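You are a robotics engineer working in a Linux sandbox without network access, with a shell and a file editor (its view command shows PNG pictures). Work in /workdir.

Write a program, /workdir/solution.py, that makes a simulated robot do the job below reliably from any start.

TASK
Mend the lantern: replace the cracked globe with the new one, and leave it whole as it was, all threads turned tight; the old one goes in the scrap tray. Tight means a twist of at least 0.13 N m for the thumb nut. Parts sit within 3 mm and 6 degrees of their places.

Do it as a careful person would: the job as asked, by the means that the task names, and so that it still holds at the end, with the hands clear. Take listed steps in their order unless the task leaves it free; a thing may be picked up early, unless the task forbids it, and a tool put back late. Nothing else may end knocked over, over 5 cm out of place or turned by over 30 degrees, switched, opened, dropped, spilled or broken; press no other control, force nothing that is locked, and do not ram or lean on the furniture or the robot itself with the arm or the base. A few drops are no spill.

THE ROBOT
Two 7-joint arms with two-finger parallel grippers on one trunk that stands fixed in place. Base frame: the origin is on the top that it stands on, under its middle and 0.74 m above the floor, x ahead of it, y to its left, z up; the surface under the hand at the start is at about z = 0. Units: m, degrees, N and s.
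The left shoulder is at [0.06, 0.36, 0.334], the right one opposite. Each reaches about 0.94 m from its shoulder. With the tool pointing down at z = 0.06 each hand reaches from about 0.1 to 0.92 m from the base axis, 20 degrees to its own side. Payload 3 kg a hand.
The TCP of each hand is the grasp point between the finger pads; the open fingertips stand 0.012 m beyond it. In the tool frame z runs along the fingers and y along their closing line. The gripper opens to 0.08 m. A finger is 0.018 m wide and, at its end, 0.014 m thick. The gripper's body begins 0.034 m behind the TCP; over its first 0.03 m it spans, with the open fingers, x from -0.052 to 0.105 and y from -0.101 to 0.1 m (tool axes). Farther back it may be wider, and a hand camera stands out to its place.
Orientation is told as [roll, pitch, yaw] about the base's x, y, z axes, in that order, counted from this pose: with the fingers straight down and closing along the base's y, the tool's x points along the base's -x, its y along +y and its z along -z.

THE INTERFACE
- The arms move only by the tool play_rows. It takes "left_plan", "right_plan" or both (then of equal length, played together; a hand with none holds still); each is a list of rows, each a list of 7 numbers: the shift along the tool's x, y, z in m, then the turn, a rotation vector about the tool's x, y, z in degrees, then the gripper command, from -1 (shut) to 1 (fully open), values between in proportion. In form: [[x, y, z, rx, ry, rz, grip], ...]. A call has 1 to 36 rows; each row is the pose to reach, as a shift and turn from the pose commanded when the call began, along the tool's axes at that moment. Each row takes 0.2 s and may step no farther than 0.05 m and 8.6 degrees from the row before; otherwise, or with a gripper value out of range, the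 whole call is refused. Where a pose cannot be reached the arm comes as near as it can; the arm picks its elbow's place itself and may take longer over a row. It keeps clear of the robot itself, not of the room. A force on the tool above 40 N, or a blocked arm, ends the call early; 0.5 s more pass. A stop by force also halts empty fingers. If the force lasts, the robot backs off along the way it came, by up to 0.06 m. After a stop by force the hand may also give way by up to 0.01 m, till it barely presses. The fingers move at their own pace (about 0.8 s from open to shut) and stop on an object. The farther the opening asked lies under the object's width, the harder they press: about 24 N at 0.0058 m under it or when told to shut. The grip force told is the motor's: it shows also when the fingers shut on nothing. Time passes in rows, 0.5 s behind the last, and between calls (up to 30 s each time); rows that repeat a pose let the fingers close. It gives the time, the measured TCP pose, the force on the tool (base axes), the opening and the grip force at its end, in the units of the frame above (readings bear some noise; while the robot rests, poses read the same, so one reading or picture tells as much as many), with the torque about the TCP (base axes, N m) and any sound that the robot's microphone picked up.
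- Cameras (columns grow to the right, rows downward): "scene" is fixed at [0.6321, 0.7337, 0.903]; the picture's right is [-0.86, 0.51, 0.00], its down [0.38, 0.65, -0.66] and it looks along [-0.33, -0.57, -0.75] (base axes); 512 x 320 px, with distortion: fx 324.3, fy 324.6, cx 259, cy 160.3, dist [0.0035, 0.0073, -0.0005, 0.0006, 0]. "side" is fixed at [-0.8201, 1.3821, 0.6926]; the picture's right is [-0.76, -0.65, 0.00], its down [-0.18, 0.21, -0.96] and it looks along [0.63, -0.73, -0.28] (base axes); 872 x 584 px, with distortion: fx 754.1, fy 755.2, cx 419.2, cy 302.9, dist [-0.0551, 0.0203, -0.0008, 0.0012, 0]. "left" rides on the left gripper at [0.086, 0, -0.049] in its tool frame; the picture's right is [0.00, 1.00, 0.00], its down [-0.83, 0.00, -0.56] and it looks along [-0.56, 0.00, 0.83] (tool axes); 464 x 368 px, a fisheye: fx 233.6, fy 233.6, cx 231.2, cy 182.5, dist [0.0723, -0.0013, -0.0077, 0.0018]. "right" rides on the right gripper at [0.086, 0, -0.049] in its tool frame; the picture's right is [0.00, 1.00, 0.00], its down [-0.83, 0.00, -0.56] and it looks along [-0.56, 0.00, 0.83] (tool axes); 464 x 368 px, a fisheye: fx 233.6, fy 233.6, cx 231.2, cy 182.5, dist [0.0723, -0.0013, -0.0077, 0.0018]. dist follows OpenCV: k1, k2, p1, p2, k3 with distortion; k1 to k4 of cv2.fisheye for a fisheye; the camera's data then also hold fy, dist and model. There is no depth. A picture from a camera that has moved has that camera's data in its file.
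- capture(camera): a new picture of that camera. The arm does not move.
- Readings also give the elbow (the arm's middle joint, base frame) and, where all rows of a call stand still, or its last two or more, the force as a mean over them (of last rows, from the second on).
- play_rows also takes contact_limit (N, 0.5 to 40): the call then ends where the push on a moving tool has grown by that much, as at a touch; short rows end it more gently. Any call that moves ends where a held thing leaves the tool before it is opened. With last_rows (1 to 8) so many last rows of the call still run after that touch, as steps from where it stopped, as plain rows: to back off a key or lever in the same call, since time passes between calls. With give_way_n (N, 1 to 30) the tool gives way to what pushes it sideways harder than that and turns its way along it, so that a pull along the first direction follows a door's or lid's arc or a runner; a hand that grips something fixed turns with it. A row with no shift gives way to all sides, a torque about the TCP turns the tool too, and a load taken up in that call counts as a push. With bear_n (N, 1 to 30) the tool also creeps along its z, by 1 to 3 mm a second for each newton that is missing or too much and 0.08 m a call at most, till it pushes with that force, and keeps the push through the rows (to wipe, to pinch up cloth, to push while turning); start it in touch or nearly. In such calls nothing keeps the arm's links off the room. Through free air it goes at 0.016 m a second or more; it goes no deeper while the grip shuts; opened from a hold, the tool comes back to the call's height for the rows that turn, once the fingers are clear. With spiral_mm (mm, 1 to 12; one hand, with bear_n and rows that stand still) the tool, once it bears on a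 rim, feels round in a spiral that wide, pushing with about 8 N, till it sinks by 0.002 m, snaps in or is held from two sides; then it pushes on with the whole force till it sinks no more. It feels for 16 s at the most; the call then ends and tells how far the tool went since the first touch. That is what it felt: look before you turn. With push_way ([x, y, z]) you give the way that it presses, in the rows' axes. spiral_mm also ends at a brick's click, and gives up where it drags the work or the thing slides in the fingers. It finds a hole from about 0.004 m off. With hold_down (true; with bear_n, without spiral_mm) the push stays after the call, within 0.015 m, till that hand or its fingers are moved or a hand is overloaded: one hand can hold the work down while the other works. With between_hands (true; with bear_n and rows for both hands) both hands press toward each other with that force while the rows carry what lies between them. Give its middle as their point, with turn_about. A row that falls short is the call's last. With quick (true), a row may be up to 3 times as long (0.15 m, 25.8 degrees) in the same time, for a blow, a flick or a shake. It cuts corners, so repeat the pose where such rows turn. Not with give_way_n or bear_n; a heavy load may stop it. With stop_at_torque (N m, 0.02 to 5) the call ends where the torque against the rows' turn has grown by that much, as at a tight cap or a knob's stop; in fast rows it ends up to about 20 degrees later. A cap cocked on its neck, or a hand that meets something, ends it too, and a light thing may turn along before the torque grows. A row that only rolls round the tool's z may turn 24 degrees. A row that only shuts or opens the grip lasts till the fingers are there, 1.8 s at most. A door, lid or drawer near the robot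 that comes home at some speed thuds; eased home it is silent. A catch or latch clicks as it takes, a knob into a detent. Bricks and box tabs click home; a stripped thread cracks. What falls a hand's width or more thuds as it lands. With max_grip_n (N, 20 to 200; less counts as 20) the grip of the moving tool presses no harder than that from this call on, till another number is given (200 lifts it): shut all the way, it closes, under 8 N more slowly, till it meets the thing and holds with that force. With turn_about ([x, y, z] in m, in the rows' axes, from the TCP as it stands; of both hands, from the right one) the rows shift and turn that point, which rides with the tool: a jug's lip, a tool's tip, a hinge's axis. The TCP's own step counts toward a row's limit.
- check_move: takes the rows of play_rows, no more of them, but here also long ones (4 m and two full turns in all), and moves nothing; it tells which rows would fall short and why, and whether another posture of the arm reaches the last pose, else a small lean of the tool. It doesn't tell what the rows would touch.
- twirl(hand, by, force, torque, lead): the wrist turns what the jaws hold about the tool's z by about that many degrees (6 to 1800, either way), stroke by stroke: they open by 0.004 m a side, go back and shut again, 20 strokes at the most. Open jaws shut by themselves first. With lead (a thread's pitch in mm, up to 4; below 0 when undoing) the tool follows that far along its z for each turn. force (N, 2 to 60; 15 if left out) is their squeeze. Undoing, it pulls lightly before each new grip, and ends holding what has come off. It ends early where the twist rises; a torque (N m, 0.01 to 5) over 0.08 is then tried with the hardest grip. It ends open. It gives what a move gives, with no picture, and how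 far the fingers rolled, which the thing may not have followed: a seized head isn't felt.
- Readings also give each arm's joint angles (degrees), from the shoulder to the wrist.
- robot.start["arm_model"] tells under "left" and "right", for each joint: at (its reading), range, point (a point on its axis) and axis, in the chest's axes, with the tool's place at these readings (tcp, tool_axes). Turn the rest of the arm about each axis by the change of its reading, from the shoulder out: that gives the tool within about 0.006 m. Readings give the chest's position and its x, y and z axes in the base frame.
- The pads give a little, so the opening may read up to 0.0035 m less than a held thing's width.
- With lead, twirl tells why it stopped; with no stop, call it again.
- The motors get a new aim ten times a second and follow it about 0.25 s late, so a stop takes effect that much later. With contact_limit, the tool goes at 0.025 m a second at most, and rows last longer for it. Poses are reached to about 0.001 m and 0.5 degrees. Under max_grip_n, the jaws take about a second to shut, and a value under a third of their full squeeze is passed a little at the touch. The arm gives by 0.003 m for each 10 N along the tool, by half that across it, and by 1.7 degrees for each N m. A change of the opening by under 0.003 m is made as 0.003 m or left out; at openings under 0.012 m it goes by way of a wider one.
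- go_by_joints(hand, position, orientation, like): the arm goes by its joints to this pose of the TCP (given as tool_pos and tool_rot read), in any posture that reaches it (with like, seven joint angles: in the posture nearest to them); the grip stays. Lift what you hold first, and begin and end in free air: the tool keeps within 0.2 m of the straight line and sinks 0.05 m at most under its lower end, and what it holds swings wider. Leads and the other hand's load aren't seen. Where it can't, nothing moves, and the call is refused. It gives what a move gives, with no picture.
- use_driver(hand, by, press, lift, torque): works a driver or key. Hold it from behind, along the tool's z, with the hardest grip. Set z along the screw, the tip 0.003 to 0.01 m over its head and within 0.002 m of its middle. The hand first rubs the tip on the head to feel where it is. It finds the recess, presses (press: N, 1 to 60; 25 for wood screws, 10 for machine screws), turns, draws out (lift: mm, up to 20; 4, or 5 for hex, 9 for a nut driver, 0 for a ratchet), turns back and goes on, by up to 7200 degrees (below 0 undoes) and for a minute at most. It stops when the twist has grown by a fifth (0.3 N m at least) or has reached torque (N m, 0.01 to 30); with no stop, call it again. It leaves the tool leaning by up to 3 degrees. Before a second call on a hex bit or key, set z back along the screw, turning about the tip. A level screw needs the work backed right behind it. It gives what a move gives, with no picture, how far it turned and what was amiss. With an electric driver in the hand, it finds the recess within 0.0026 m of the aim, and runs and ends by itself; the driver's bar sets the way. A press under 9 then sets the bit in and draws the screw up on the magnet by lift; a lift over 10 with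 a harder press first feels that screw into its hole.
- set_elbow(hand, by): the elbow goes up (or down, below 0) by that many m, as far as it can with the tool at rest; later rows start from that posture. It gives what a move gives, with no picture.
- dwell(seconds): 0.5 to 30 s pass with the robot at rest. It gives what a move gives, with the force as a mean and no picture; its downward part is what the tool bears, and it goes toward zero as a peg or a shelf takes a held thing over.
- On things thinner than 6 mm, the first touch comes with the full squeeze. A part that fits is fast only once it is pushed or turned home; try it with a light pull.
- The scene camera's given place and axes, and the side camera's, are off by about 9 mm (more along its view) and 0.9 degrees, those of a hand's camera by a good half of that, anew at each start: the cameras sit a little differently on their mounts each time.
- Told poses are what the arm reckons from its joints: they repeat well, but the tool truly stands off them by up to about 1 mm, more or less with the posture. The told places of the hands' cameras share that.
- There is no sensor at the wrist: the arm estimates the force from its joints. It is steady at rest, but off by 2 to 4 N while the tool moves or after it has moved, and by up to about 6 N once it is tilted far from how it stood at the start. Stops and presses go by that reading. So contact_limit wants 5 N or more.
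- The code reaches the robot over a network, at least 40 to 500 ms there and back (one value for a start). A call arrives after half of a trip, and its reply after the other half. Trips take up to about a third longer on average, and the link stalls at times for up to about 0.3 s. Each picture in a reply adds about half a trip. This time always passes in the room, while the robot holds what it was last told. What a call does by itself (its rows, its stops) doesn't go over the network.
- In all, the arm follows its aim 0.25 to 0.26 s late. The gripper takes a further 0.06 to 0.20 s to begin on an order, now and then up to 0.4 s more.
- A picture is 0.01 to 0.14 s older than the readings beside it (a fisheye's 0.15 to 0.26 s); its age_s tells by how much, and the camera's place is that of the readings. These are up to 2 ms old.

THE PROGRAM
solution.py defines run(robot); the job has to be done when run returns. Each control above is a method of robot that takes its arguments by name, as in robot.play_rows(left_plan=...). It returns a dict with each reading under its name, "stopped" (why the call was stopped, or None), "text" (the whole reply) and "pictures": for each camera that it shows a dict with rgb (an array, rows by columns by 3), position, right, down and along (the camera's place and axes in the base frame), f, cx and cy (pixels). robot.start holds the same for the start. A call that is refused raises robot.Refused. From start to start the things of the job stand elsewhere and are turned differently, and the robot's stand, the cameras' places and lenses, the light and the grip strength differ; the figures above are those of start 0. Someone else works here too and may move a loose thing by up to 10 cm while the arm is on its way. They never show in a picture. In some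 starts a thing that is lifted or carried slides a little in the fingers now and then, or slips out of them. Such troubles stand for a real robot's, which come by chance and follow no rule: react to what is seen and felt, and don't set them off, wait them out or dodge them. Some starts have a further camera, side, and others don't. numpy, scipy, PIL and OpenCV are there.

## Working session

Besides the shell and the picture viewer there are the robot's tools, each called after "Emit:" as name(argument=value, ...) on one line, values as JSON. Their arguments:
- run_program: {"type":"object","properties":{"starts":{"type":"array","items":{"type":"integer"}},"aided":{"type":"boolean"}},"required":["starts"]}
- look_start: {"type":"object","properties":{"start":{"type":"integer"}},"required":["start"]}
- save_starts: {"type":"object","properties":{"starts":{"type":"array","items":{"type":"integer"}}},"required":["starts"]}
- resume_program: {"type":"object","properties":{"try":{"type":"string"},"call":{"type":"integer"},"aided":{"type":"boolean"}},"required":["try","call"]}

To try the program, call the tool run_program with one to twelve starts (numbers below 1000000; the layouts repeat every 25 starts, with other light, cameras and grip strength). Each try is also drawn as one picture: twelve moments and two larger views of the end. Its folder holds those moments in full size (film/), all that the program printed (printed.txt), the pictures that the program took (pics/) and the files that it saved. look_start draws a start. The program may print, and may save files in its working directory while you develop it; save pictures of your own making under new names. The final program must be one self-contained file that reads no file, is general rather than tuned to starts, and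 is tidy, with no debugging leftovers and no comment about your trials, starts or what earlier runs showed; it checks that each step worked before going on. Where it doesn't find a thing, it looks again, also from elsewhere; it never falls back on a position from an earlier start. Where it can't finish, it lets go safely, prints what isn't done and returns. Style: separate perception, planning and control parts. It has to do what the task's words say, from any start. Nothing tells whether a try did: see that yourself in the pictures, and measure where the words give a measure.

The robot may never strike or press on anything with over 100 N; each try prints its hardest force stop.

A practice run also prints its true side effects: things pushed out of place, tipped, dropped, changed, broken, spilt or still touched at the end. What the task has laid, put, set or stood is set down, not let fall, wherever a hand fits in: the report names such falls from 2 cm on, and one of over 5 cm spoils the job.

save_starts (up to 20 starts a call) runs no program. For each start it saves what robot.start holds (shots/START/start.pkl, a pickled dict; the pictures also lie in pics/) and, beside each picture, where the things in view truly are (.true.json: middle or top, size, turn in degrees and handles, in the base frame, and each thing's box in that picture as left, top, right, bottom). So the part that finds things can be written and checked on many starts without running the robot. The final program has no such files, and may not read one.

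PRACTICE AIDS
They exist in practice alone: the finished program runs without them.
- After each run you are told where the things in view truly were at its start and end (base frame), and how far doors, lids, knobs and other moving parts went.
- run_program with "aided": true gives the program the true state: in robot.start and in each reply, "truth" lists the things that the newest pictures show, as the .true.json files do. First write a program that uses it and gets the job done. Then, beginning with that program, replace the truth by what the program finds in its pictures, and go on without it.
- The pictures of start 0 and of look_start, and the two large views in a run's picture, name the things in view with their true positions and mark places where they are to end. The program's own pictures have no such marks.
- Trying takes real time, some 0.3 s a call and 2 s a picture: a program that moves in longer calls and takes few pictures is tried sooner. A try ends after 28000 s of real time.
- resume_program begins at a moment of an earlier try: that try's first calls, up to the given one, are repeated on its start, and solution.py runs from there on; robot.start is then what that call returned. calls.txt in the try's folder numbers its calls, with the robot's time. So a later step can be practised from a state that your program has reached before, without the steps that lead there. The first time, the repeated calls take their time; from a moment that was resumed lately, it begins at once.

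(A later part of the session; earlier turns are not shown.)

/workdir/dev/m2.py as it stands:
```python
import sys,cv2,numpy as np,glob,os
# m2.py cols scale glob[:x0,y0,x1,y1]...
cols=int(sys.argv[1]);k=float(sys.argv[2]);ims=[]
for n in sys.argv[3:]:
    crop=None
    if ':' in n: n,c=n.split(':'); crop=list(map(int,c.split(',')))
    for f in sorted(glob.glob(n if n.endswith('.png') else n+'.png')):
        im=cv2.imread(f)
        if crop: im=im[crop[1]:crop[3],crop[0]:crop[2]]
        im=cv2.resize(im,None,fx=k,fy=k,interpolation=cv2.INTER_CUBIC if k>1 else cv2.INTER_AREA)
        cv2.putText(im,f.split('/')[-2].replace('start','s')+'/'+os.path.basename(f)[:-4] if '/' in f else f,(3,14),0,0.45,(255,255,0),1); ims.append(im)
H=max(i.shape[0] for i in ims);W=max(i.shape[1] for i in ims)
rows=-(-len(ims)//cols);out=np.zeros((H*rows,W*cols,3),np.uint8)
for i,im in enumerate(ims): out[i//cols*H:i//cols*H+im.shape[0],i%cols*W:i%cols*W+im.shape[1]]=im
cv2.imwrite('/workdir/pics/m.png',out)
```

```bash
cd /workdir; cut -c1-170 runs/026_start4/log.txt
```

```text
take off the thumb nut
   t 54.8 left tilt 0 hd 345.0 turn 0.0 goal [ 0.33 -0.21  0.  ] merit 4.0 [-31.  60. 111. 149. -57.  74. -76.]
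   yaw before base -53.0 nut -53.0 rel 0.0 z 0.186 t 88.5
      stroke 20 0.17 [ 0.1517 -0.0169  0.1917]
      stroke 20 0.01 [ 0.152  -0.0169  0.1912]
      stroke 20 0.05 [ 0.1519 -0.0166  0.1912]
      stroke 20 0.0 [ 0.1515 -0.0178  0.1916]
      stroke 20 -0.01 [ 0.1513 -0.0177  0.1917]
      [stop] 112 twirl it has come off its thread and is still held
   off after 2160.0 [ 0.152  -0.0171  0.2033] [np.float64(-104.99999999994964), np.float64(75.00000000005036)]
   yaw off base -51.0 nut 38.0 rel 89.0 z 0.198 t 342.7
take off the hood
   t 359.2 left tilt 0 hd 150.0 turn 15.0 goal [ 0.45 -0.3   0.  ] merit 2.7 [-42.  41. 117. 152. -43.  58.  79.]
take off the guard
   t 392.7 right tilt 75 hd 180.0 turn 0.0 goal [ 0.27 -0.33  0.  ] merit 2.4 [-15.  21.  60. 134.  34.  92.  36.]
take off the cracked globe
   t 433.9 right tilt 75 hd 165.0 turn -60.0 goal [0.36 0.   0.  ] merit 3.0 [-23.   8.  63. 143.  49.  90.  31.]
      [stop] 179 play_rows stopped in row 7 (right hand): the force on the tool changed by as much as was asked; the commanded pose now lies on the row's line, as far alo
put on the new globe
   t 466.6 right tilt 75 hd 225.0 turn 0.0 goal [ 0.15 -0.02  0.05] merit 2.3 [ 45.  58.  35.  64.  12. 130.  42.]
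   put new globe 0 0.6 
put on the reflector
   t 503.2 right tilt 75 hd 292.5 turn -60.0 goal [ 0.15 -0.02  0.12] merit 3.1 [ 66.  31.   8. 100. -44. 114. -29.]
   put reflector 0 -0.3 
put the cracked globe in the tray
   t 538.0 left tilt 0 hd 60.0 turn 0.0 goal [ 0.16 -0.19  0.  ] merit 4.2 [ -0. -10.  50. 141.  10.  46. -77.]
put on the guard
   t 588.1 right tilt 75 hd 165.0 turn 0.0 goal [ 0.15 -0.02  0.05] merit 2.5 [-17.   8.  12. 135.  10. 111.   8.]
   put guard 0 0.3 
put on the hood
   t 637.9 left tilt 0 hd 165.0 turn -15.0 goal [ 0.15 -0.02  0.14] merit 2.6 [ 34.  57.  49.  59. -40.  79.  60.]
   drift [ 5.  4. -5. -0. -6.  3.  4.]
   put hood 0 0.4 
put on the thumb nut
   t 685.1 left tilt 0 hd 15.0 turn -30.0 goal [ 0.15 -0.02  0.18] merit 4.1 [  4.  51.  77. 102. -53.  72. -69.]
      [stop] 320 play_rows stopped in row 7 (left hand): the force on the tool changed by as much as was asked; the commanded pose now lies on the row's line, as far alon
   put thumb nut 0 1.6 stopped in row 7 (left hand): the force on the tool changed 
   yaw on base -51.0 nut -36.0 rel 15.0 z 0.193 t 711.3
      stroke -18 -0.03 [ 0.1517 -0.0174  0.191 ]
      stroke -18 -0.01 [ 0.1515 -0.0176  0.1909]
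      stroke -18 0.09 [ 0.1519 -0.0169  0.1912]
      stroke -8 0.01 [ 0.1521 -0.018   0.1898]
      stroke -8 -0.01 [ 0.152  -0.0172  0.1909]
      stroke -18 -0.03 [ 0.152  -0.0168  0.1921]
      stroke -18 0.08 [ 0.1524 -0.018   0.1909]
      stroke -8 -0.04 [ 0.1524 -0.0178  0.1909]
      stroke -8 -0.01 [ 0.1524 -0.0176  0.1916]
      stroke -18 0.04 [ 0.1523 -0.0172  0.1909]
      stroke -18 0.05 [ 0.1513 -0.018   0.191 ]
      stroke -18 0.24 [ 0.1528 -0.0186  0.1909]
      stroke -8 0.19 [ 0.1514 -0.0177  0.1914]
      stroke -8 0.18 [ 0.1521 -0.0191  0.1914]
      stroke -8 0.24 [ 0.1522 -0.0178  0.1913]
   yaw tight base -70.0 nut -84.0 rel 346.0 z 0.186 t 1020.8
```

Emit:
run_program(starts=[1,5,6,7,8,9,10,11,12,13,14,15], aided=true)

```text
start 1: the program ran to its end; ended at 424 s after 177 calls; force stops 0; side effects: none; picture: runs/027_start1/film.png
truly, at the start (base frame, m): lantern base middle [0.216, 0.091, 0.095], turned -98.0 degrees; new globe middle [0.098, -0.007, 0.035], turned -36.0 degrees; wire guard middle [0.217, 0.093, 0.101], turned -98.0 degrees; lantern hood middle [0.217, 0.093, 0.158], turned -98.0 degrees; thumb nut middle [0.217, 0.093, 0.186], turned -98.0 degrees; cracked globe middle [0.217, 0.093, 0.087], turned -98.0 degrees; lamp scrap top [0.314, -0.241, 0.004], turned -102.0 degrees; leaflet middle [0.526, 0.433, 0.133], turned -78.0 degrees; spare globes box middle [0.65, -0.1, 0.045], turned -89.0 degrees
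truly, at the end (base frame, m): lantern base middle [0.217, 0.09, 0.095], turned -97.0 degrees; new globe middle [0.098, -0.007, 0.035], turned -36.0 degrees; lantern reflector middle [0.302, 0.209, 0.074], turned -96.0 degrees; wire guard middle [0.15, -0.121, 0.048], turned -98.0 degrees; lantern hood middle [0.06, 0.18, 0.018], turned -98.0 degrees; thumb nut middle [0.48, 0.09, 0.01], turned -38.0 degrees; cracked globe middle [0.301, 0.209, 0.035], turned -97.0 degrees; lamp scrap top [0.314, -0.241, 0.004], turned -102.0 degrees; leaflet middle [0.526, 0.433, 0.133], turned -78.0 degrees
TROUBLE there is no way to move the new globe call 175

start 5: the program ran to its end; ended at 1333 s after 457 calls; force stops 0; side effects: none; picture: runs/027_start5/film.png
truly, at the start (base frame, m): lantern base middle [0.286, 0.316, 0.095], turned -99.0 degrees; new globe middle [0.224, 0.132, 0.035], turned 171.0 degrees; lantern reflector middle [0.286, 0.319, 0.126], turned -99.0 degrees; wire guard middle [0.286, 0.319, 0.101], turned -99.0 degrees; lantern hood middle [0.286, 0.319, 0.158], turned -99.0 degrees; thumb nut middle [0.286, 0.319, 0.186], turned -99.0 degrees; cracked globe middle [0.286, 0.319, 0.087], turned -99.0 degrees; lamp scrap top [0.194, -0.158, 0.004], turned -65.0 degrees; leaflet middle [0.524, 0.435, 0.133], turned -77.0 degrees; spare globes box middle [0.65, 0.0, 0.045], turned -89.0 degrees
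truly, at the end (base frame, m): lantern base middle [0.284, 0.317, 0.095], turned -101.0 degrees; new globe middle [0.285, 0.32, 0.087], turned 168.0 degrees; lantern reflector middle [0.285, 0.32, 0.125], turned -98.0 degrees; wire guard middle [0.285, 0.32, 0.101], turned -101.0 degrees; lantern hood middle [0.285, 0.32, 0.158], turned -105.0 degrees; thumb nut middle [0.285, 0.32, 0.186], turned -102.0 degrees; cracked globe middle [0.194, -0.159, 0.039], turned -128.0 degrees
   yaw tight base -101.0 nut -102.0 rel 359.0 z 0.186 t 1316.2

start 6: the program ran to its end; ended at 949 s after 458 calls; force stops 0; side effects: none; picture: runs/027_start6/film.png
truly, at the start (base frame, m): lantern base middle [0.259, 0.14, 0.095], turned -81.0 degrees; new globe middle [0.084, 0.205, 0.035], turned -97.0 degrees; lantern reflector middle [0.259, 0.142, 0.126], turned -81.0 degrees; wire guard middle [0.259, 0.142, 0.101], turned -81.0 degrees; lantern hood middle [0.259, 0.142, 0.158], turned -81.0 degrees; thumb nut middle [0.259, 0.142, 0.186], turned -81.0 degrees; cracked globe middle [0.259, 0.142, 0.087], turned -81.0 degrees; lamp scrap top [0.194, -0.16, 0.004], turned -72.0 degrees; leaflet middle [0.437, 0.549, 0.133], turned -80.0 degrees; spare globes box middle [0.6, 0.0, 0.045], turned -89.0 degrees
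truly, at the end (base frame, m): lantern base middle [0.259, 0.141, 0.095], turned -91.0 degrees; new globe middle [0.259, 0.144, 0.087], turned -107.0 degrees; lantern reflector middle [0.259, 0.144, 0.125], turned -63.0 degrees; wire guard middle [0.259, 0.143, 0.101], turned -89.0 degrees; lantern hood middle [0.258, 0.144, 0.158], turned -92.0 degrees; thumb nut middle [0.259, 0.144, 0.186], turned -121.0 degrees; cracked globe middle [0.194, -0.16, 0.039], turned -125.0 degrees; lamp scrap top [0.194, -0.16, 0.004], turned -72.0 degrees
   yaw tight base -91.0 nut -121.0 rel 330.0 z 0.186 t 935.6

start 7: the program ran to its end; ended at 865 s after 174 calls; force stops 0; side effects: none; picture: runs/027_start7/film.png
truly, at the start (base frame, m): lantern base middle [0.163, -0.228, 0.095], turned -24.0 degrees; new globe middle [0.281, -0.263, 0.035], turned -132.0 degrees; lantern reflector middle [0.16, -0.227, 0.126], turned -24.0 degrees; wire guard middle [0.16, -0.227, 0.101], turned -24.0 degrees; lantern hood middle [0.16, -0.227, 0.158], turned -24.0 degrees; thumb nut middle [0.16, -0.227, 0.186], turned -24.0 degrees; cracked globe middle [0.16, -0.227, 0.087], turned -24.0 degrees; lamp scrap top [0.285, -0.449, 0.004], turned 140.0 degrees; leaflet middle [0.561, 0.131, 0.133], turned -71.0 degrees; scrap tray middle [0.285, -0.449, 0.018], turned 140.0 degrees
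truly, at the end (base frame, m): lantern base middle [0.163, -0.228, 0.095], turned -19.0 degrees; new globe middle [0.281, -0.263, 0.035], turned -132.0 degrees; lantern reflector middle [0.16, -0.228, 0.126], turned -18.0 degrees; wire guard middle [0.16, -0.228, 0.101], turned -18.0 degrees; lantern hood middle [0.16, -0.228, 0.158], turned -19.0 degrees; thumb nut middle [0.16, -0.227, 0.193], turned 121.0 degrees; cracked globe middle [0.16, -0.228, 0.087], turned -18.0 degrees; lamp scrap top [0.285, -0.449, 0.004], turned 140.0 degrees; scrap tray middle [0.285, -0.449, 0.018], turned 140.0 degrees
TROUBLE the thumb nut does not come off call 172

start 8: the program ran to its end; ended at 833 s after 203 calls; force stops 0; side effects: none; picture: runs/027_start8/film.png
truly, at the start (base frame, m): lantern base middle [0.022, 0.207, 0.095], turned -79.0 degrees; new globe middle [0.184, 0.235, 0.035], turned 46.0 degrees; lantern reflector middle [0.022, 0.21, 0.126], turned -79.0 degrees; wire guard middle [0.022, 0.21, 0.101], turned -79.0 degrees; lantern hood middle [0.022, 0.21, 0.158], turned -79.0 degrees; thumb nut middle [0.022, 0.21, 0.186], turned -79.0 degrees; cracked globe middle [0.022, 0.21, 0.087], turned -79.0 degrees; lamp scrap top [0.175, 0.032, 0.004], turned -174.0 degrees; spare globes box middle [0.55, 0.0, 0.045], turned -89.0 degrees; leaflet middle [0.407, 0.547, 0.133], turned -78.0 degrees; lamp cells box middle [0.55, -0.24, 0.035], turned -92.0 degrees; scrap tray middle [0.175, 0.032, 0.018], turned -174.0 degrees
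truly, at the end (base frame, m): lantern base middle [0.022, 0.207, 0.095], turned -78.0 degrees; new globe middle [0.184, 0.235, 0.035], turned 46.0 degrees; lantern reflector middle [0.022, 0.209, 0.126], turned -78.0 degrees; wire guard middle [0.022, 0.209, 0.101], turned -78.0 degrees; lantern hood middle [0.022, 0.209, 0.158], turned -78.0 degrees; thumb nut middle [0.022, 0.21, 0.193], turned 100.0 degrees; cracked globe middle [0.022, 0.209, 0.087], turned -78.0 degrees; lamp scrap top [0.175, 0.032, 0.004], turned -174.0 degrees; scrap tray middle [0.175, 0.032, 0.018], turned -174.0 degrees
TROUBLE the thumb nut does not come off call 201

start 9: the program ran to its end; ended at 308 s after 106 calls; force stops 0; side effects: lamp nut is still touched; picture: runs/027_start9/film.png
truly, at the start (base frame, m): lantern base middle [0.075, 0.148, 0.095], turned -129.0 degrees; new globe middle [0.191, 0.014, 0.035], turned -141.0 degrees; lantern reflector middle [0.077, 0.15, 0.126], turned -129.0 degrees; wire guard middle [0.077, 0.15, 0.101], turned -129.0 degrees; lantern hood middle [0.077, 0.15, 0.158], turned -129.0 degrees; thumb nut middle [0.077, 0.15, 0.186], turned -129.0 degrees; cracked globe middle [0.077, 0.15, 0.087], turned -129.0 degrees; lamp scrap top [0.184, -0.205, 0.004], turned -70.0 degrees; spare globes box middle [0.55, -0.05, 0.045], turned -89.0 degrees; leaflet middle [0.401, 0.332, 0.133], turned -106.0 degrees
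truly, at the end (base frame, m): lantern base middle [0.075, 0.148, 0.095], turned -125.0 degrees; new globe middle [0.191, 0.014, 0.035], turned -141.0 degrees; lantern reflector middle [0.077, 0.15, 0.126], turned -125.0 degrees; wire guard middle [0.077, 0.15, 0.101], turned -125.0 degrees; lantern hood middle [0.078, 0.15, 0.158], turned -125.0 degrees; thumb nut middle [0.077, 0.151, 0.198], turned -75.0 degrees; cracked globe middle [0.077, 0.15, 0.087], turned -125.0 degrees; lamp scrap top [0.184, -0.205, 0.004], turned -70.0 degrees; leaflet middle [0.401, 0.332, 0.133], turned -106.0 degrees; scrap tray middle [0.184, -0.205, 0.018], turned -70.0 degrees
TROUBLE there is no way on for the thumb nut call 104

start 10: the program ran to its end; ended at 1031 s after 515 calls; force stops 0; side effects: lamp nut is still touched; picture: runs/027_start10/film.png
truly, at the start (base frame, m): lantern base middle [0.179, 0.098, 0.095], turned -153.0 degrees; new globe middle [0.131, -0.081, 0.035], turned -10.0 degrees; wire guard middle [0.181, 0.099, 0.101], turned -153.0 degrees; lantern hood middle [0.181, 0.099, 0.158], turned -153.0 degrees; thumb nut middle [0.181, 0.099, 0.186], turned -153.0 degrees; cracked globe middle [0.181, 0.099, 0.087], turned -153.0 degrees; lamp scrap top [0.218, -0.263, 0.004], turned -127.0 degrees; leaflet middle [0.588, 0.44, 0.133], turned -82.0 degrees; lamp cells box middle [0.65, -0.34, 0.035], turned -92.0 degrees; spare globes box middle [0.65, -0.1, 0.045], turned -89.0 degrees
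truly, at the end (base frame, m): lantern base middle [0.173, 0.119, 0.097], turned 176.0 degrees; new globe middle [0.175, 0.118, 0.089], turned -46.0 degrees; wire guard middle [0.175, 0.118, 0.103], turned 179.0 degrees; lantern hood middle [0.175, 0.121, 0.16], turned 174.0 degrees; thumb nut middle [0.175, 0.123, 0.188], turned -71.0 degrees; cracked globe middle [0.218, -0.263, 0.039], turned -149.0 degrees; lamp scrap top [0.218, -0.263, 0.004], turned -127.0 degrees; scrap tray middle [0.218, -0.263, 0.018], turned -127.0 degrees
TROUBLE the fingers did not get the thumb nut call 513

start 11: the program ran to its end; ended at 627 s after 268 calls; force stops 0; side effects: none; picture: runs/027_start11/film.png
truly, at the start (base frame, m): lantern base middle [0.325, -0.247, 0.095], turned -65.0 degrees; new globe middle [0.183, -0.146, 0.035], turned -74.0 degrees; lantern reflector middle [0.324, -0.244, 0.126], turned -65.0 degrees; wire guard middle [0.324, -0.244, 0.101], turned -65.0 degrees; lantern hood middle [0.324, -0.244, 0.158], turned -65.0 degrees; thumb nut middle [0.324, -0.244, 0.186], turned -65.0 degrees; cracked globe middle [0.324, -0.244, 0.087], turned -65.0 degrees; lamp scrap top [0.246, -0.45, 0.004], turned -85.0 degrees; leaflet middle [0.553, 0.024, 0.133], turned -88.0 degrees; scrap tray middle [0.246, -0.45, 0.018], turned -85.0 degrees
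truly, at the end (base frame, m): lantern base middle [0.325, -0.247, 0.095], turned -65.0 degrees; new globe middle [0.325, -0.244, 0.087], turned -57.0 degrees; lantern reflector middle [0.324, -0.244, 0.126], turned -155.0 degrees; wire guard middle [0.325, -0.244, 0.101], turned -66.0 degrees; lantern hood middle [0.355, 0.125, 0.018], turned -37.0 degrees; thumb nut middle [0.329, -0.029, 0.01], turned -14.0 degrees; cracked globe middle [0.246, -0.45, 0.039], turned -140.0 degrees; lamp scrap top [0.246, -0.45, 0.004], turned -85.0 degrees; leaflet middle [0.553, 0.024, 0.133], turned -88.0 degrees
TROUBLE the left hand did not get there: stopped in row 4 (left hand): the held thing left the tool; the commanded pose is now the measured one call 266

start 12: the program ran to its end; ended at 435 s after 194 calls; force stops 0; side effects: lamp base is still touched; picture: runs/027_start12/film.png
truly, at the start (base frame, m): lantern base middle [0.106, 0.137, 0.095], turned -134.0 degrees; new globe middle [0.173, -0.004, 0.035], turned 137.0 degrees; lantern reflector middle [0.108, 0.139, 0.126], turned -134.0 degrees; wire guard middle [0.108, 0.139, 0.101], turned -134.0 degrees; lantern hood middle [0.108, 0.139, 0.158], turned -134.0 degrees; thumb nut middle [0.108, 0.139, 0.186], turned -134.0 degrees; cracked globe middle [0.108, 0.139, 0.087], turned -134.0 degrees; lamp scrap top [0.16, -0.164, 0.004], turned -113.0 degrees; leaflet middle [0.511, 0.472, 0.133], turned -95.0 degrees; spare globes box middle [0.6, -0.05, 0.045], turned -89.0 degrees
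truly, at the end (base frame, m): lantern base middle [0.105, 0.137, 0.095], turned -123.0 degrees; new globe middle [0.173, -0.004, 0.035], turned 137.0 degrees; lantern reflector middle [0.107, 0.14, 0.126], turned -126.0 degrees; wire guard middle [0.21, 0.33, 0.048], turned -123.0 degrees; lantern hood middle [0.389, -0.12, 0.018], turned -127.0 degrees; thumb nut middle [0.42, -0.24, 0.01], turned -60.0 degrees; cracked globe middle [0.107, 0.14, 0.087], turned -117.0 degrees; lamp scrap top [0.16, -0.164, 0.004], turned -113.0 degrees; scrap tray middle [0.16, -0.164, 0.018], turned -113.0 degrees
TROUBLE the left hand did not get there: stopped in row 5 (left hand): the held thing left the tool; the commanded pose is now the measured one call 192

start 13: the program ran to its end; ended at 636 s after 284 calls; force stops 0; side effects: lamp hood on the floor; picture: runs/027_start13/film.png
truly, at the start (base frame, m): lantern base middle [0.124, 0.085, 0.095], turned -126.0 degrees; new globe middle [0.211, 0.202, 0.035], turned -70.0 degrees; wire guard middle [0.126, 0.087, 0.101], turned -126.0 degrees; lantern hood middle [0.126, 0.087, 0.158], turned -126.0 degrees; thumb nut middle [0.126, 0.087, 0.186], turned -126.0 degrees; cracked globe middle [0.126, 0.087, 0.087], turned -126.0 degrees; lamp scrap top [0.17, -0.106, 0.004], turned -65.0 degrees; leaflet middle [0.409, 0.421, 0.133], turned -83.0 degrees; spare globes box middle [0.55, 0.0, 0.045], turned -89.0 degrees; lamp cells box middle [0.55, -0.24, 0.035], turned -92.0 degrees
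truly, at the end (base frame, m): lantern base middle [0.125, 0.085, 0.095], turned -126.0 degrees; new globe middle [0.126, 0.087, 0.087], turned -70.0 degrees; lantern reflector middle [0.126, 0.087, 0.126], turned -126.0 degrees; wire guard middle [0.209, 0.331, 0.048], turned -141.0 degrees; lantern hood middle [1.119, -0.187, -0.714], turned -12.0 degrees; thumb nut middle [0.391, -0.119, 0.01], turned -44.0 degrees; cracked globe middle [0.17, -0.106, 0.039], turned -141.0 degrees; lamp scrap top [0.17, -0.106, 0.004], turned -65.0 degrees; leaflet middle [0.409, 0.421, 0.133], turned -83.0 degrees; scrap tray middle [0.17, -0.106, 0.018], turned -65.0 degrees
    the hood has been moved
TROUBLE the fingers did not get the guard call 282

start 14: the program ran to its end; ended at 640 s after 288 calls; force stops 0; side effects: none; picture: runs/027_start14/film.png
truly, at the start (base frame, m): lantern base middle [0.125, 0.143, 0.095], turned -97.0 degrees; new globe middle [0.141, -0.032, 0.035], turned -145.0 degrees; wire guard middle [0.125, 0.146, 0.101], turned -97.0 degrees; lantern hood middle [0.125, 0.146, 0.158], turned -97.0 degrees; thumb nut middle [0.125, 0.146, 0.186], turned -97.0 degrees; cracked globe middle [0.125, 0.146, 0.087], turned -97.0 degrees; lamp scrap top [0.255, -0.236, 0.004], turned -101.0 degrees; leaflet middle [0.444, 0.378, 0.133], turned -94.0 degrees; spare globes box middle [0.6, -0.15, 0.045], turned -89.0 degrees
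truly, at the end (base frame, m): lantern base middle [0.125, 0.144, 0.095], turned -87.0 degrees; new globe middle [0.125, 0.147, 0.087], turned -159.0 degrees; lantern reflector middle [0.125, 0.147, 0.126], turned -146.0 degrees; wire guard middle [0.125, 0.147, 0.101], turned -85.0 degrees; lantern hood middle [0.192, 0.312, 0.018], turned -85.0 degrees; thumb nut middle [0.3, 0.09, 0.01], turned -134.0 degrees; cracked globe middle [0.255, -0.236, 0.039], turned 109.0 degrees; lamp scrap top [0.255, -0.236, 0.004], turned -101.0 degrees; leaflet middle [0.444, 0.378, 0.133], turned -94.0 degrees
    the hood has been moved
TROUBLE there is no way to move the hood call 286

start 15: the program ran to its end; ended at 806 s after 301 calls; force stops 0; side effects: lamp hood on the floor; picture: runs/027_start15/film.png
truly, at the start (base frame, m): lantern base middle [0.047, 0.186, 0.095], turned -103.0 degrees; new globe middle [0.225, 0.073, 0.035], turned 104.0 degrees; lantern reflector middle [0.048, 0.188, 0.126], turned -103.0 degrees; wire guard middle [0.048, 0.188, 0.101], turned -103.0 degrees; lantern hood middle [0.048, 0.188, 0.158], turned -103.0 degrees; thumb nut middle [0.048, 0.188, 0.186], turned -103.0 degrees; cracked globe middle [0.048, 0.188, 0.087], turned -103.0 degrees; lamp scrap top [0.13, -0.183, 0.004], turned -71.0 degrees; lamp cells box middle [0.55, -0.29, 0.035], turned -92.0 degrees; leaflet middle [0.467, 0.325, 0.133], turned -74.0 degrees
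truly, at the end (base frame, m): lantern base middle [0.044, 0.184, 0.095], turned -93.0 degrees; new globe middle [0.044, 0.187, 0.087], turned 134.0 degrees; lantern reflector middle [0.045, 0.187, 0.126], turned -169.0 degrees; wire guard middle [0.044, 0.186, 0.101], turned -96.0 degrees; lantern hood middle [0.612, -0.547, -0.722], turned -68.0 degrees; thumb nut middle [0.332, -0.12, 0.01], turned 45.0 degrees; cracked globe middle [0.13, -0.184, 0.039], turned -93.0 degrees; lamp scrap top [0.13, -0.183, 0.004], turned -71.0 degrees; lamp cells box middle [0.55, -0.29, 0.035], turned -92.0 degrees
    the hood has been moved
TROUBLE the fingers did not get the hood call 299
```

```bash
cd /workdir; for d in runs/027_*; do echo "== $d"; grep -E '!!|moved|TROUBLE|CRASH|drift|sound|not seen|put .* [1-3] ' $d/log.txt | cut -c1-150 | head -12; done
```

```text
== runs/027_start1
TROUBLE there is no way to move the new globe call 175
== runs/027_start10
   !! p026_r_held held off [ 1. -0.  0.] tilt 4 seen True
   !! p045_r_held held off [-0. -0. -8.] tilt 0 seen True
TROUBLE the fingers did not get the thumb nut call 513
== runs/027_start11
TROUBLE the left hand did not get there: stopped in row 4 (left hand): the held thing left the tool; the commanded pose is now the measured one call 2
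== runs/027_start12
TROUBLE the left hand did not get there: stopped in row 5 (left hand): the held thing left the tool; the commanded pose is now the measured one call 1
== runs/027_start13
      [sound] 129 {'heard': 'thud'}
      [sound] 130 {'heard': 'thud'}
   !! p016_r_left hood off [ 545.  259. -732.] tilt 133 seen True
    the hood has been moved
   drift [ 50.  -2. -47.   1.   6.  -5.  -7.]
TROUBLE the fingers did not get the guard call 282
== runs/027_start14
   drift [ 6. -1. -6.  0.  2. -0. -2.]
   !! p044_r_look hood off [-48.  42.   0.] tilt 0 seen True
    the hood has been moved
TROUBLE there is no way to move the hood call 286
== runs/027_start15
   !! p012_r_held held off [3. 1. 0.] tilt 0 seen True
   drift [ 4. -0. -3.  0.  5. -1. -4.]
   drift [ 5.  1. -5.  0. -4. -1.  3.]
      [sound] 131 {'heard': 'thud'}
   !! p016_r_left hood off [  12.  -37. -740.] tilt 0 seen True
    the hood has been moved
   !! p022_r_held held off [-4.  2. -9.] tilt 0 seen True
   put reflector 1 4.8 
   put reflector 2 1.9 
   !! p043_r_entry hood off [   0.    0. -740.] tilt 0 seen True
   !! p044_r_look hood off [   0.    0. -740.] tilt 0 seen True
TROUBLE the fingers did not get the hood call 299
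== runs/027_start5
   drift [ 5. -0. -5.  0.  1. -1. -1.]
   !! p022_l_held held off [-0. -2. -5.] tilt 7 seen True
   put thumb nut 1 0.8 
== runs/027_start6
   !! p012_r_held held off [ 0.  0. -4.] tilt 0 seen True
   !! p035_l_held held off [ 0. -0. -0.] tilt 2 seen True
== runs/027_start7
TROUBLE the thumb nut does not come off call 172
== runs/027_start8
TROUBLE the thumb nut does not come off call 201
== runs/027_start9
TROUBLE there is no way on for the thumb nut call 104
```

```bash
cd /workdir; for s in 13 15; do echo == $s; sed -n '/take off the hood/,/take off the guard/p' runs/027_start$s/log.txt | cut -c1-140; done; for s in 7 8 9; do echo == $s; cut -c1-150 runs/027_start$s/log.txt | head -14; done; echo == 10; sed -n '/put on the thumb/,/TROUBLE/p' runs/027_start10/log.txt | cut -c1-110; for s in 5 6; do echo == $s; sed -n '/yaw on/,$p' runs/027_start$s/log.txt | cut -c1-110; done
```

```text
== 13
take off the hood
   t 340.8 right tilt 0 hd 45.0 turn 0.0 goal [ 0.57 -0.45  0.  ] merit 0.7 [ -23.   32.  106.  141.  -38.   55. -115.]
      [sound] 129 {'heard': 'thud'}
      [sound] 130 {'heard': 'thud'}
   !! p016_r_left hood off [ 545.  259. -732.] tilt 133 seen True
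    the hood has been moved
take off the guard
== 15
take off the hood
   t 460.7 right tilt 0 hd 300.0 turn 15.0 goal [ 0.6  -0.51  0.  ] merit -2.5 [ 16.  31.  80. 123. -37.  58.  -3.]
      [sound] 131 {'heard': 'thud'}
   !! p016_r_left hood off [  12.  -37. -740.] tilt 0 seen True
    the hood has been moved
take off the guard
== 7
take off the thumb nut
   t 55.0 left tilt 0 hd 105.0 turn 0.0 goal [ 0.39 -0.09  0.  ] merit 0.4 [ 55.  14.  26. 114.  -8.  53.  11.]
   yaw before base -24.0 nut -24.0 rel 0.0 z 0.186 t 76.3
      stroke 20 0.11 [ 0.1597 -0.2269  0.191 ]
      stroke 20 0.03 [ 0.1605 -0.2266  0.1884]
      stroke 20 0.02 [ 0.1602 -0.227   0.1902]
TROUBLE the thumb nut does not come off call 172
time_s: 863.6
left_tool_pos: [0.1601, -0.227, 0.2023]
left_tool_rot: [0.0, -0.4, -103.9]
left_contact_force: [0.7, -0.8, -0.1]
left_mean force: [0.81, -0.7, -0.3]
left_torque: [0.08, 0.25, 0.03]
left_opening: 0.0477
== 8
take off the thumb nut
   t 60.4 right tilt 0 hd 300.0 turn 0.0 goal [0.39 0.15 0.  ] merit -0.9 [ 24.  32.  77. 117. -36.  60.  -2.]
   yaw before base -79.0 nut -79.0 rel 0.0 z 0.186 t 111.5
      stroke 20 0.23 [0.0209 0.2101 0.19  ]
      stroke 20 0.06 [0.0214 0.2112 0.1913]
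      stroke 20 0.1 [0.0214 0.21   0.1917]
      stroke 20 0.0 [0.0215 0.2093 0.1917]
      stroke 20 0.01 [0.0213 0.2101 0.1915]
TROUBLE the thumb nut does not come off call 201
time_s: 831.1
left_tool_pos: [0.0594, 0.8484, 0.46]
left_tool_rot: [0.1, 5.1, 89.9]
left_contact_force: [-0.4, 0.5, -2.2]
left_mean force: [-0.45, 0.49, -2.22]
== 9
take off the thumb nut
   t 50.1 right tilt 0 hd 330.0 turn 0.0 goal [ 0.36 -0.15  0.  ] merit 2.9 [ -1.  26.  92. 130. -32.  55. -39.]
   yaw before base -129.0 nut -129.0 rel 0.0 z 0.186 t 80.8
      stroke 20 0.14 [0.0769 0.1508 0.1914]
      stroke 20 0.03 [0.0767 0.1503 0.1916]
      stroke 20 -0.01 [0.0772 0.1507 0.1919]
      [stop] 103 twirl it has come off its thread and is still held
   off after 2160.0 [0.0766 0.1505 0.2031] [np.float64(-120.00000000004917), np.float64(59.99999999995083)]
   yaw off base -125.0 nut -75.0 rel 50.0 z 0.198 t 306.4
TROUBLE there is no way on for the thumb nut call 104
time_s: 306.4
left_tool_pos: [0.0609, 0.8485, 0.46]
left_tool_rot: [-0.2, 5.0, 89.8]
left_contact_force: [-0.9, -0.5, -0.1]
== 10
put on the thumb nut
   t 688.1 right tilt 0 hd 300.0 turn 0.0 goal [0.18 0.1  0.18] merit 5.9 [-44.  52. 102. 139. -56.  69. -27.]
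   put thumb nut 0 0.6 
   yaw on base -148.0 nut -6.0 rel 142.0 z 0.193 t 710.9
      stroke -18 0.03 [0.1812 0.1014 0.1907]
      stroke -18 0.02 [0.1814 0.1004 0.1911]
      stroke -18 0.02 [0.182  0.1009 0.1915]
      stroke -18 -0.0 [0.1805 0.1007 0.1907]
      stroke -18 -0.06 [0.1812 0.1009 0.1905]
      stroke -18 0.02 [0.1807 0.1012 0.1911]
      stroke -18 0.02 [0.1816 0.1019 0.1905]
      stroke -18 -0.01 [0.1836 0.1012 0.1894]
      stroke -18 0.05 [0.1817 0.1006 0.1904]
      stroke -18 0.09 [0.1806 0.1018 0.1917]
      stroke -8 0.1 [0.1816 0.1004 0.1914]
      stroke -8 0.09 [0.1809 0.1008 0.1909]
      stroke -8 0.03 [0.182  0.1029 0.1916]
      stroke -8 0.15 [0.1818 0.1017 0.1914]
      stroke -8 0.11 [0.1815 0.1007 0.1902]
      stroke -8 0.01 [0.1802 0.1013 0.1909]
      stroke -8 0.06 [0.1796 0.1015 0.1901]
TROUBLE the fingers did not get the thumb nut call 513
== 5
   yaw on base -99.0 nut -77.0 rel 22.0 z 0.193 t 888.0
      stroke -18 -0.06 [0.286  0.3206 0.1919]
      stroke -18 -0.02 [0.2867 0.3199 0.1909]
      stroke -18 -0.01 [0.2864 0.3193 0.1912]
      stroke -18 0.03 [0.2858 0.3194 0.1909]
      stroke -18 0.01 [0.2863 0.3193 0.1914]
      stroke -18 -0.0 [0.2865 0.3188 0.1909]
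      stroke -18 -0.02 [0.2861 0.3198 0.1915]
      stroke -18 0.1 [0.2858 0.3196 0.1914]
      stroke -8 0.12 [0.2857 0.3196 0.1914]
      stroke -8 0.17 [0.2864 0.3194 0.1909]
      stroke -8 0.18 [0.2862 0.3197 0.1916]
   yaw tight base -101.0 nut -102.0 rel 359.0 z 0.186 t 1316.2
== 6
   yaw on base -81.0 nut -90.0 rel 351.0 z 0.193 t 666.6
      stroke -18 -0.02 [0.2589 0.1428 0.1913]
      stroke -18 -0.0 [0.2587 0.1424 0.1921]
      stroke -18 -0.0 [0.2587 0.1431 0.1913]
      stroke -18 -0.01 [0.2581 0.143  0.1913]
      stroke -18 0.02 [0.2591 0.1422 0.1907]
      stroke -18 0.02 [0.2587 0.1427 0.1918]
      stroke -18 0.01 [0.2586 0.1434 0.1913]
      stroke -18 0.01 [0.2587 0.1427 0.1918]
      stroke -18 0.11 [0.2588 0.1433 0.1917]
      stroke -8 0.15 [0.2573 0.1444 0.1913]
      stroke -8 0.17 [0.2587 0.1437 0.1909]
      stroke -8 0.26 [0.2582 0.1436 0.1907]
   yaw tight base -91.0 nut -121.0 rel 330.0 z 0.186 t 935.6
```

```bash
cd /workdir; python3 dev/m2.py 4 0.8 'runs/027_start13/p00[1-8]*' 'runs/027_start15/p00[1-8]*'
```

```text
(no output)
```

View /workdir/pics/m.png

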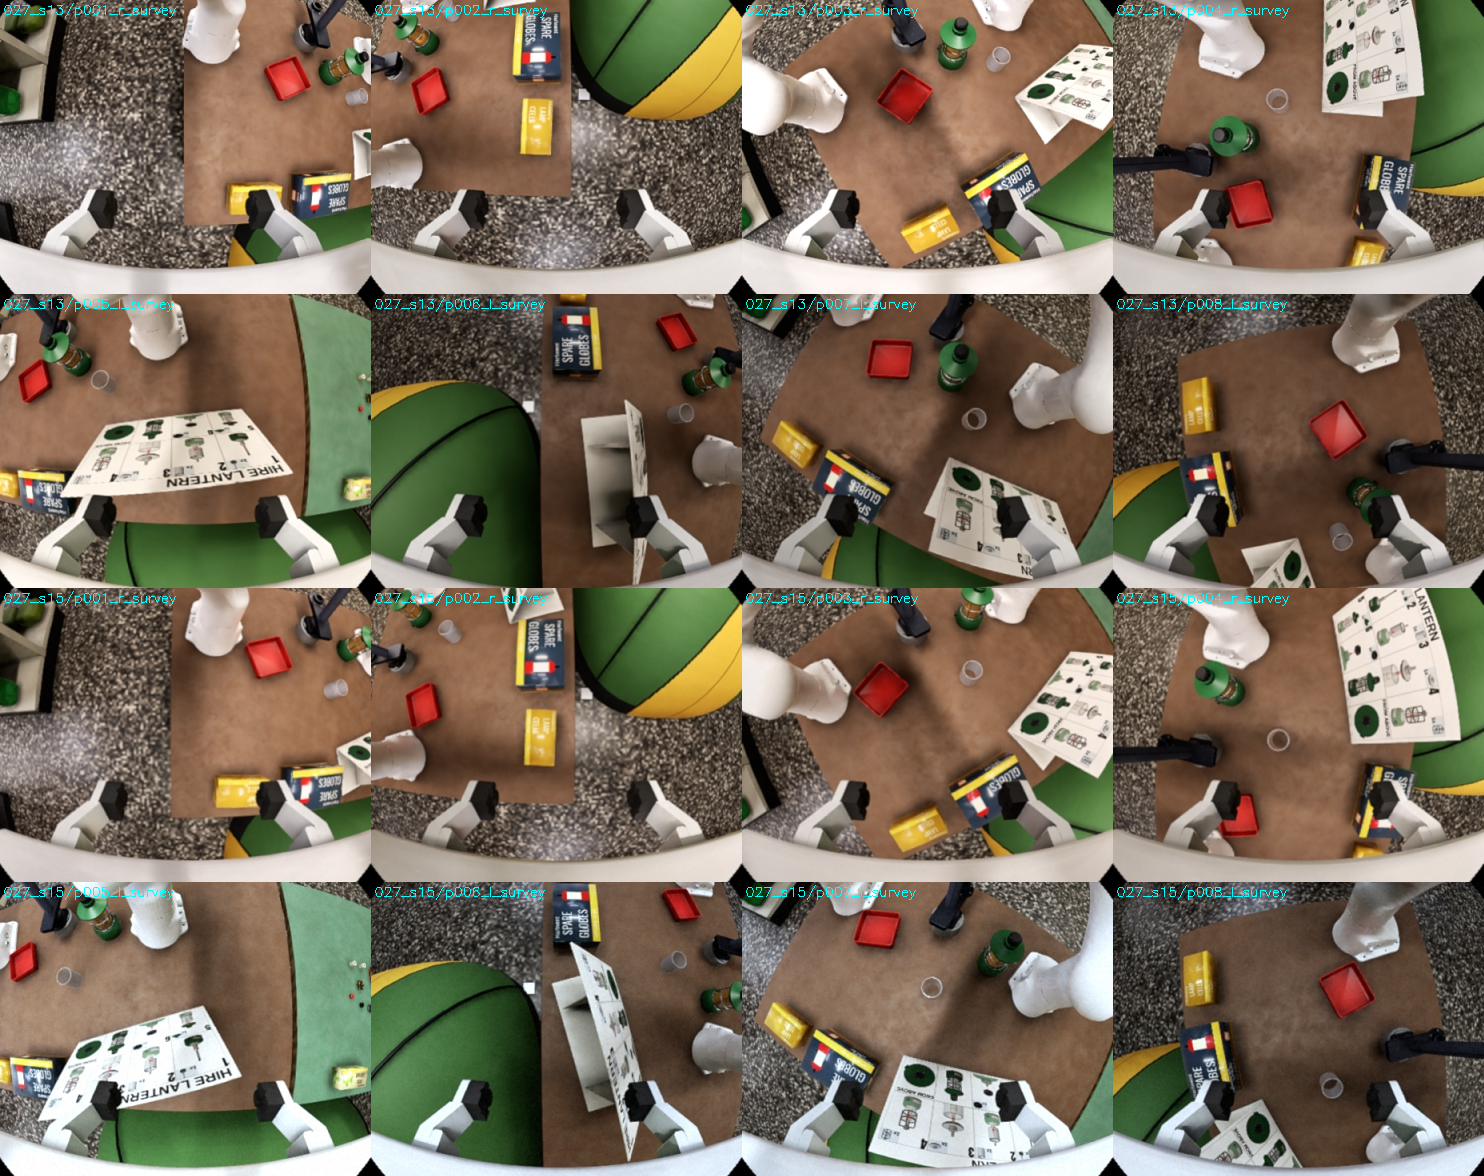

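```bash
cd /workdir
python3 dev/m2.py 6 0.68 'runs/027_start5/p009*' 'runs/027_start5/p01*' 'runs/027_start5/p02*' 'runs/027_start5/p03[0-2]*'
```

```text
(no output)
```

View /workdir/pics/m.png

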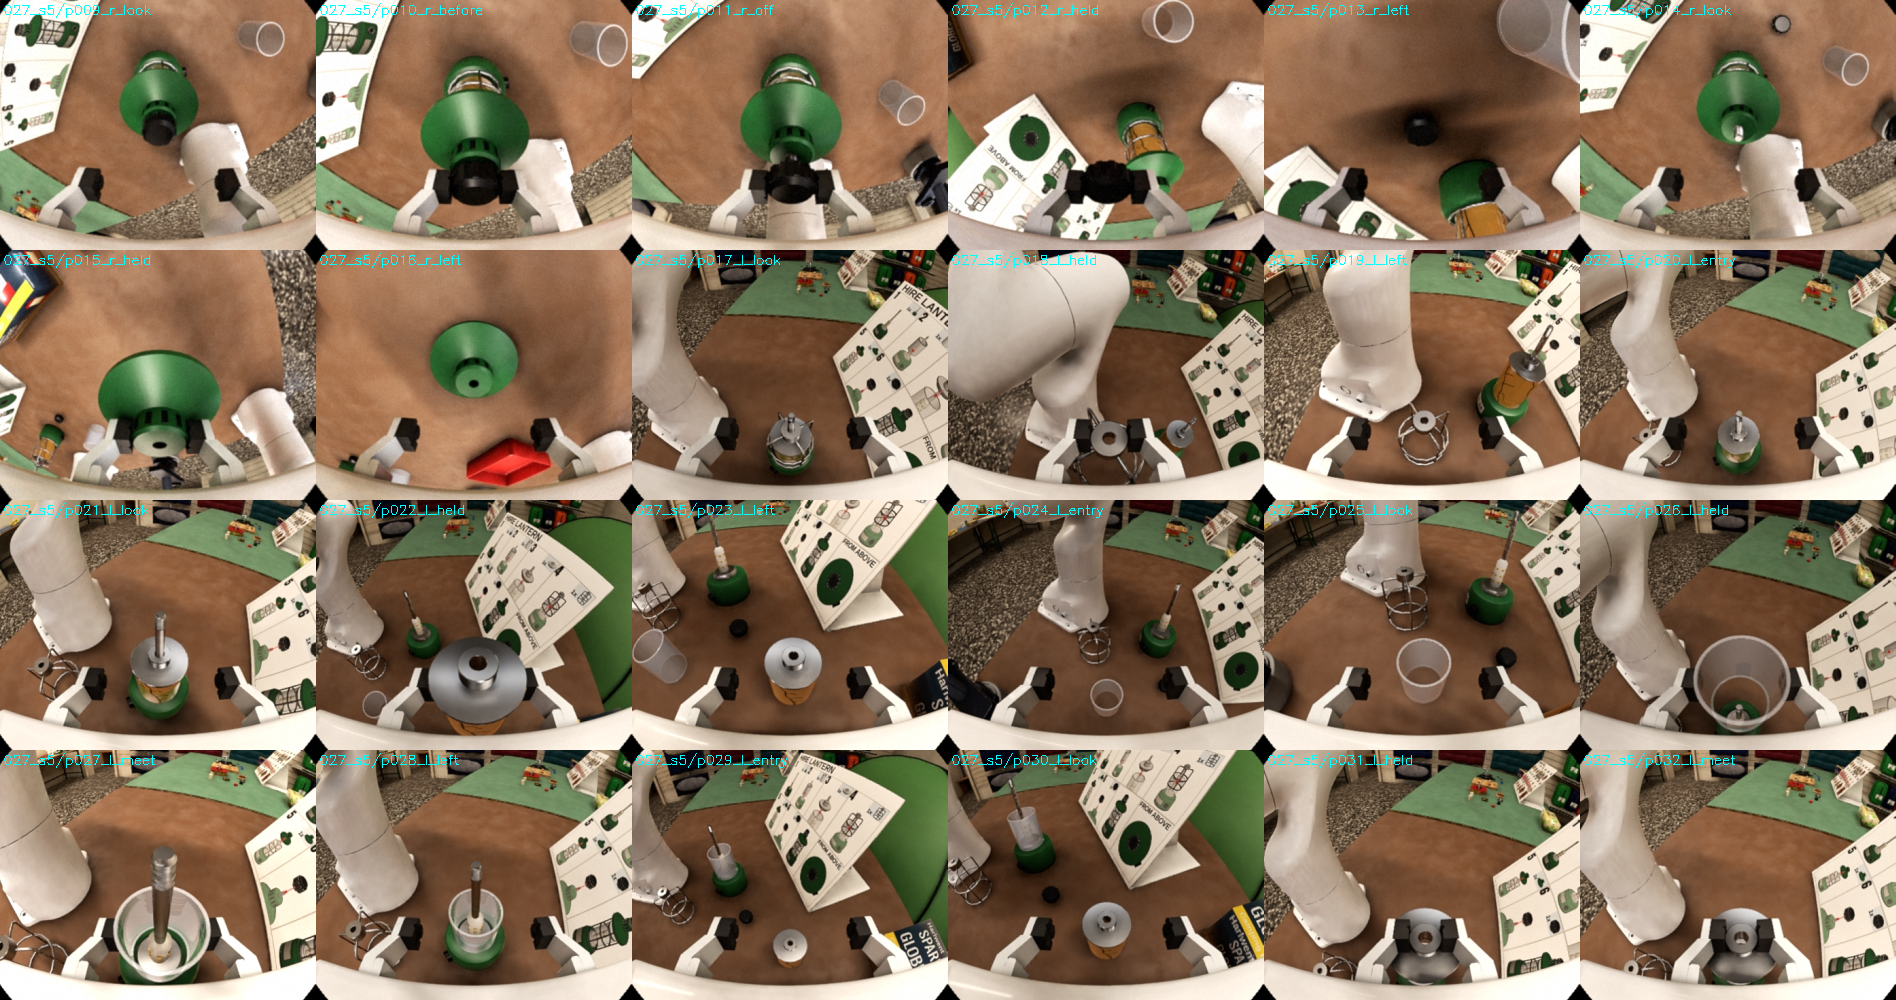

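```bash
cd /workdir; python3 - <<'EOF'
import cv2,numpy as np,glob
ims=[]
for r in ['023_start2','027_start5','027_start13','027_start15']:
  for h in 'r','l':
    fs=sorted(glob.glob(f'runs/{r}/p0*_{h}_*.png'))
    fs=[f for f in fs if any(t in f for t in('survey','look','entry','left'))]
    a=np.median([cv2.imread(f) for f in fs],0).astype(np.uint8)
    a=(255*(a/255.)**0.6).astype(np.uint8)
    if len(ims)<6: ims.append(cv2.resize(a[225:368,10:454],None,fx=2,fy=2,interpolation=cv2.INTER_CUBIC))
out=np.vstack([np.hstack(ims[i:i+2]) for i in(0,2,4)])
cv2.imwrite('pics/m.png',out)
EOF
```

```text
(no output)
```

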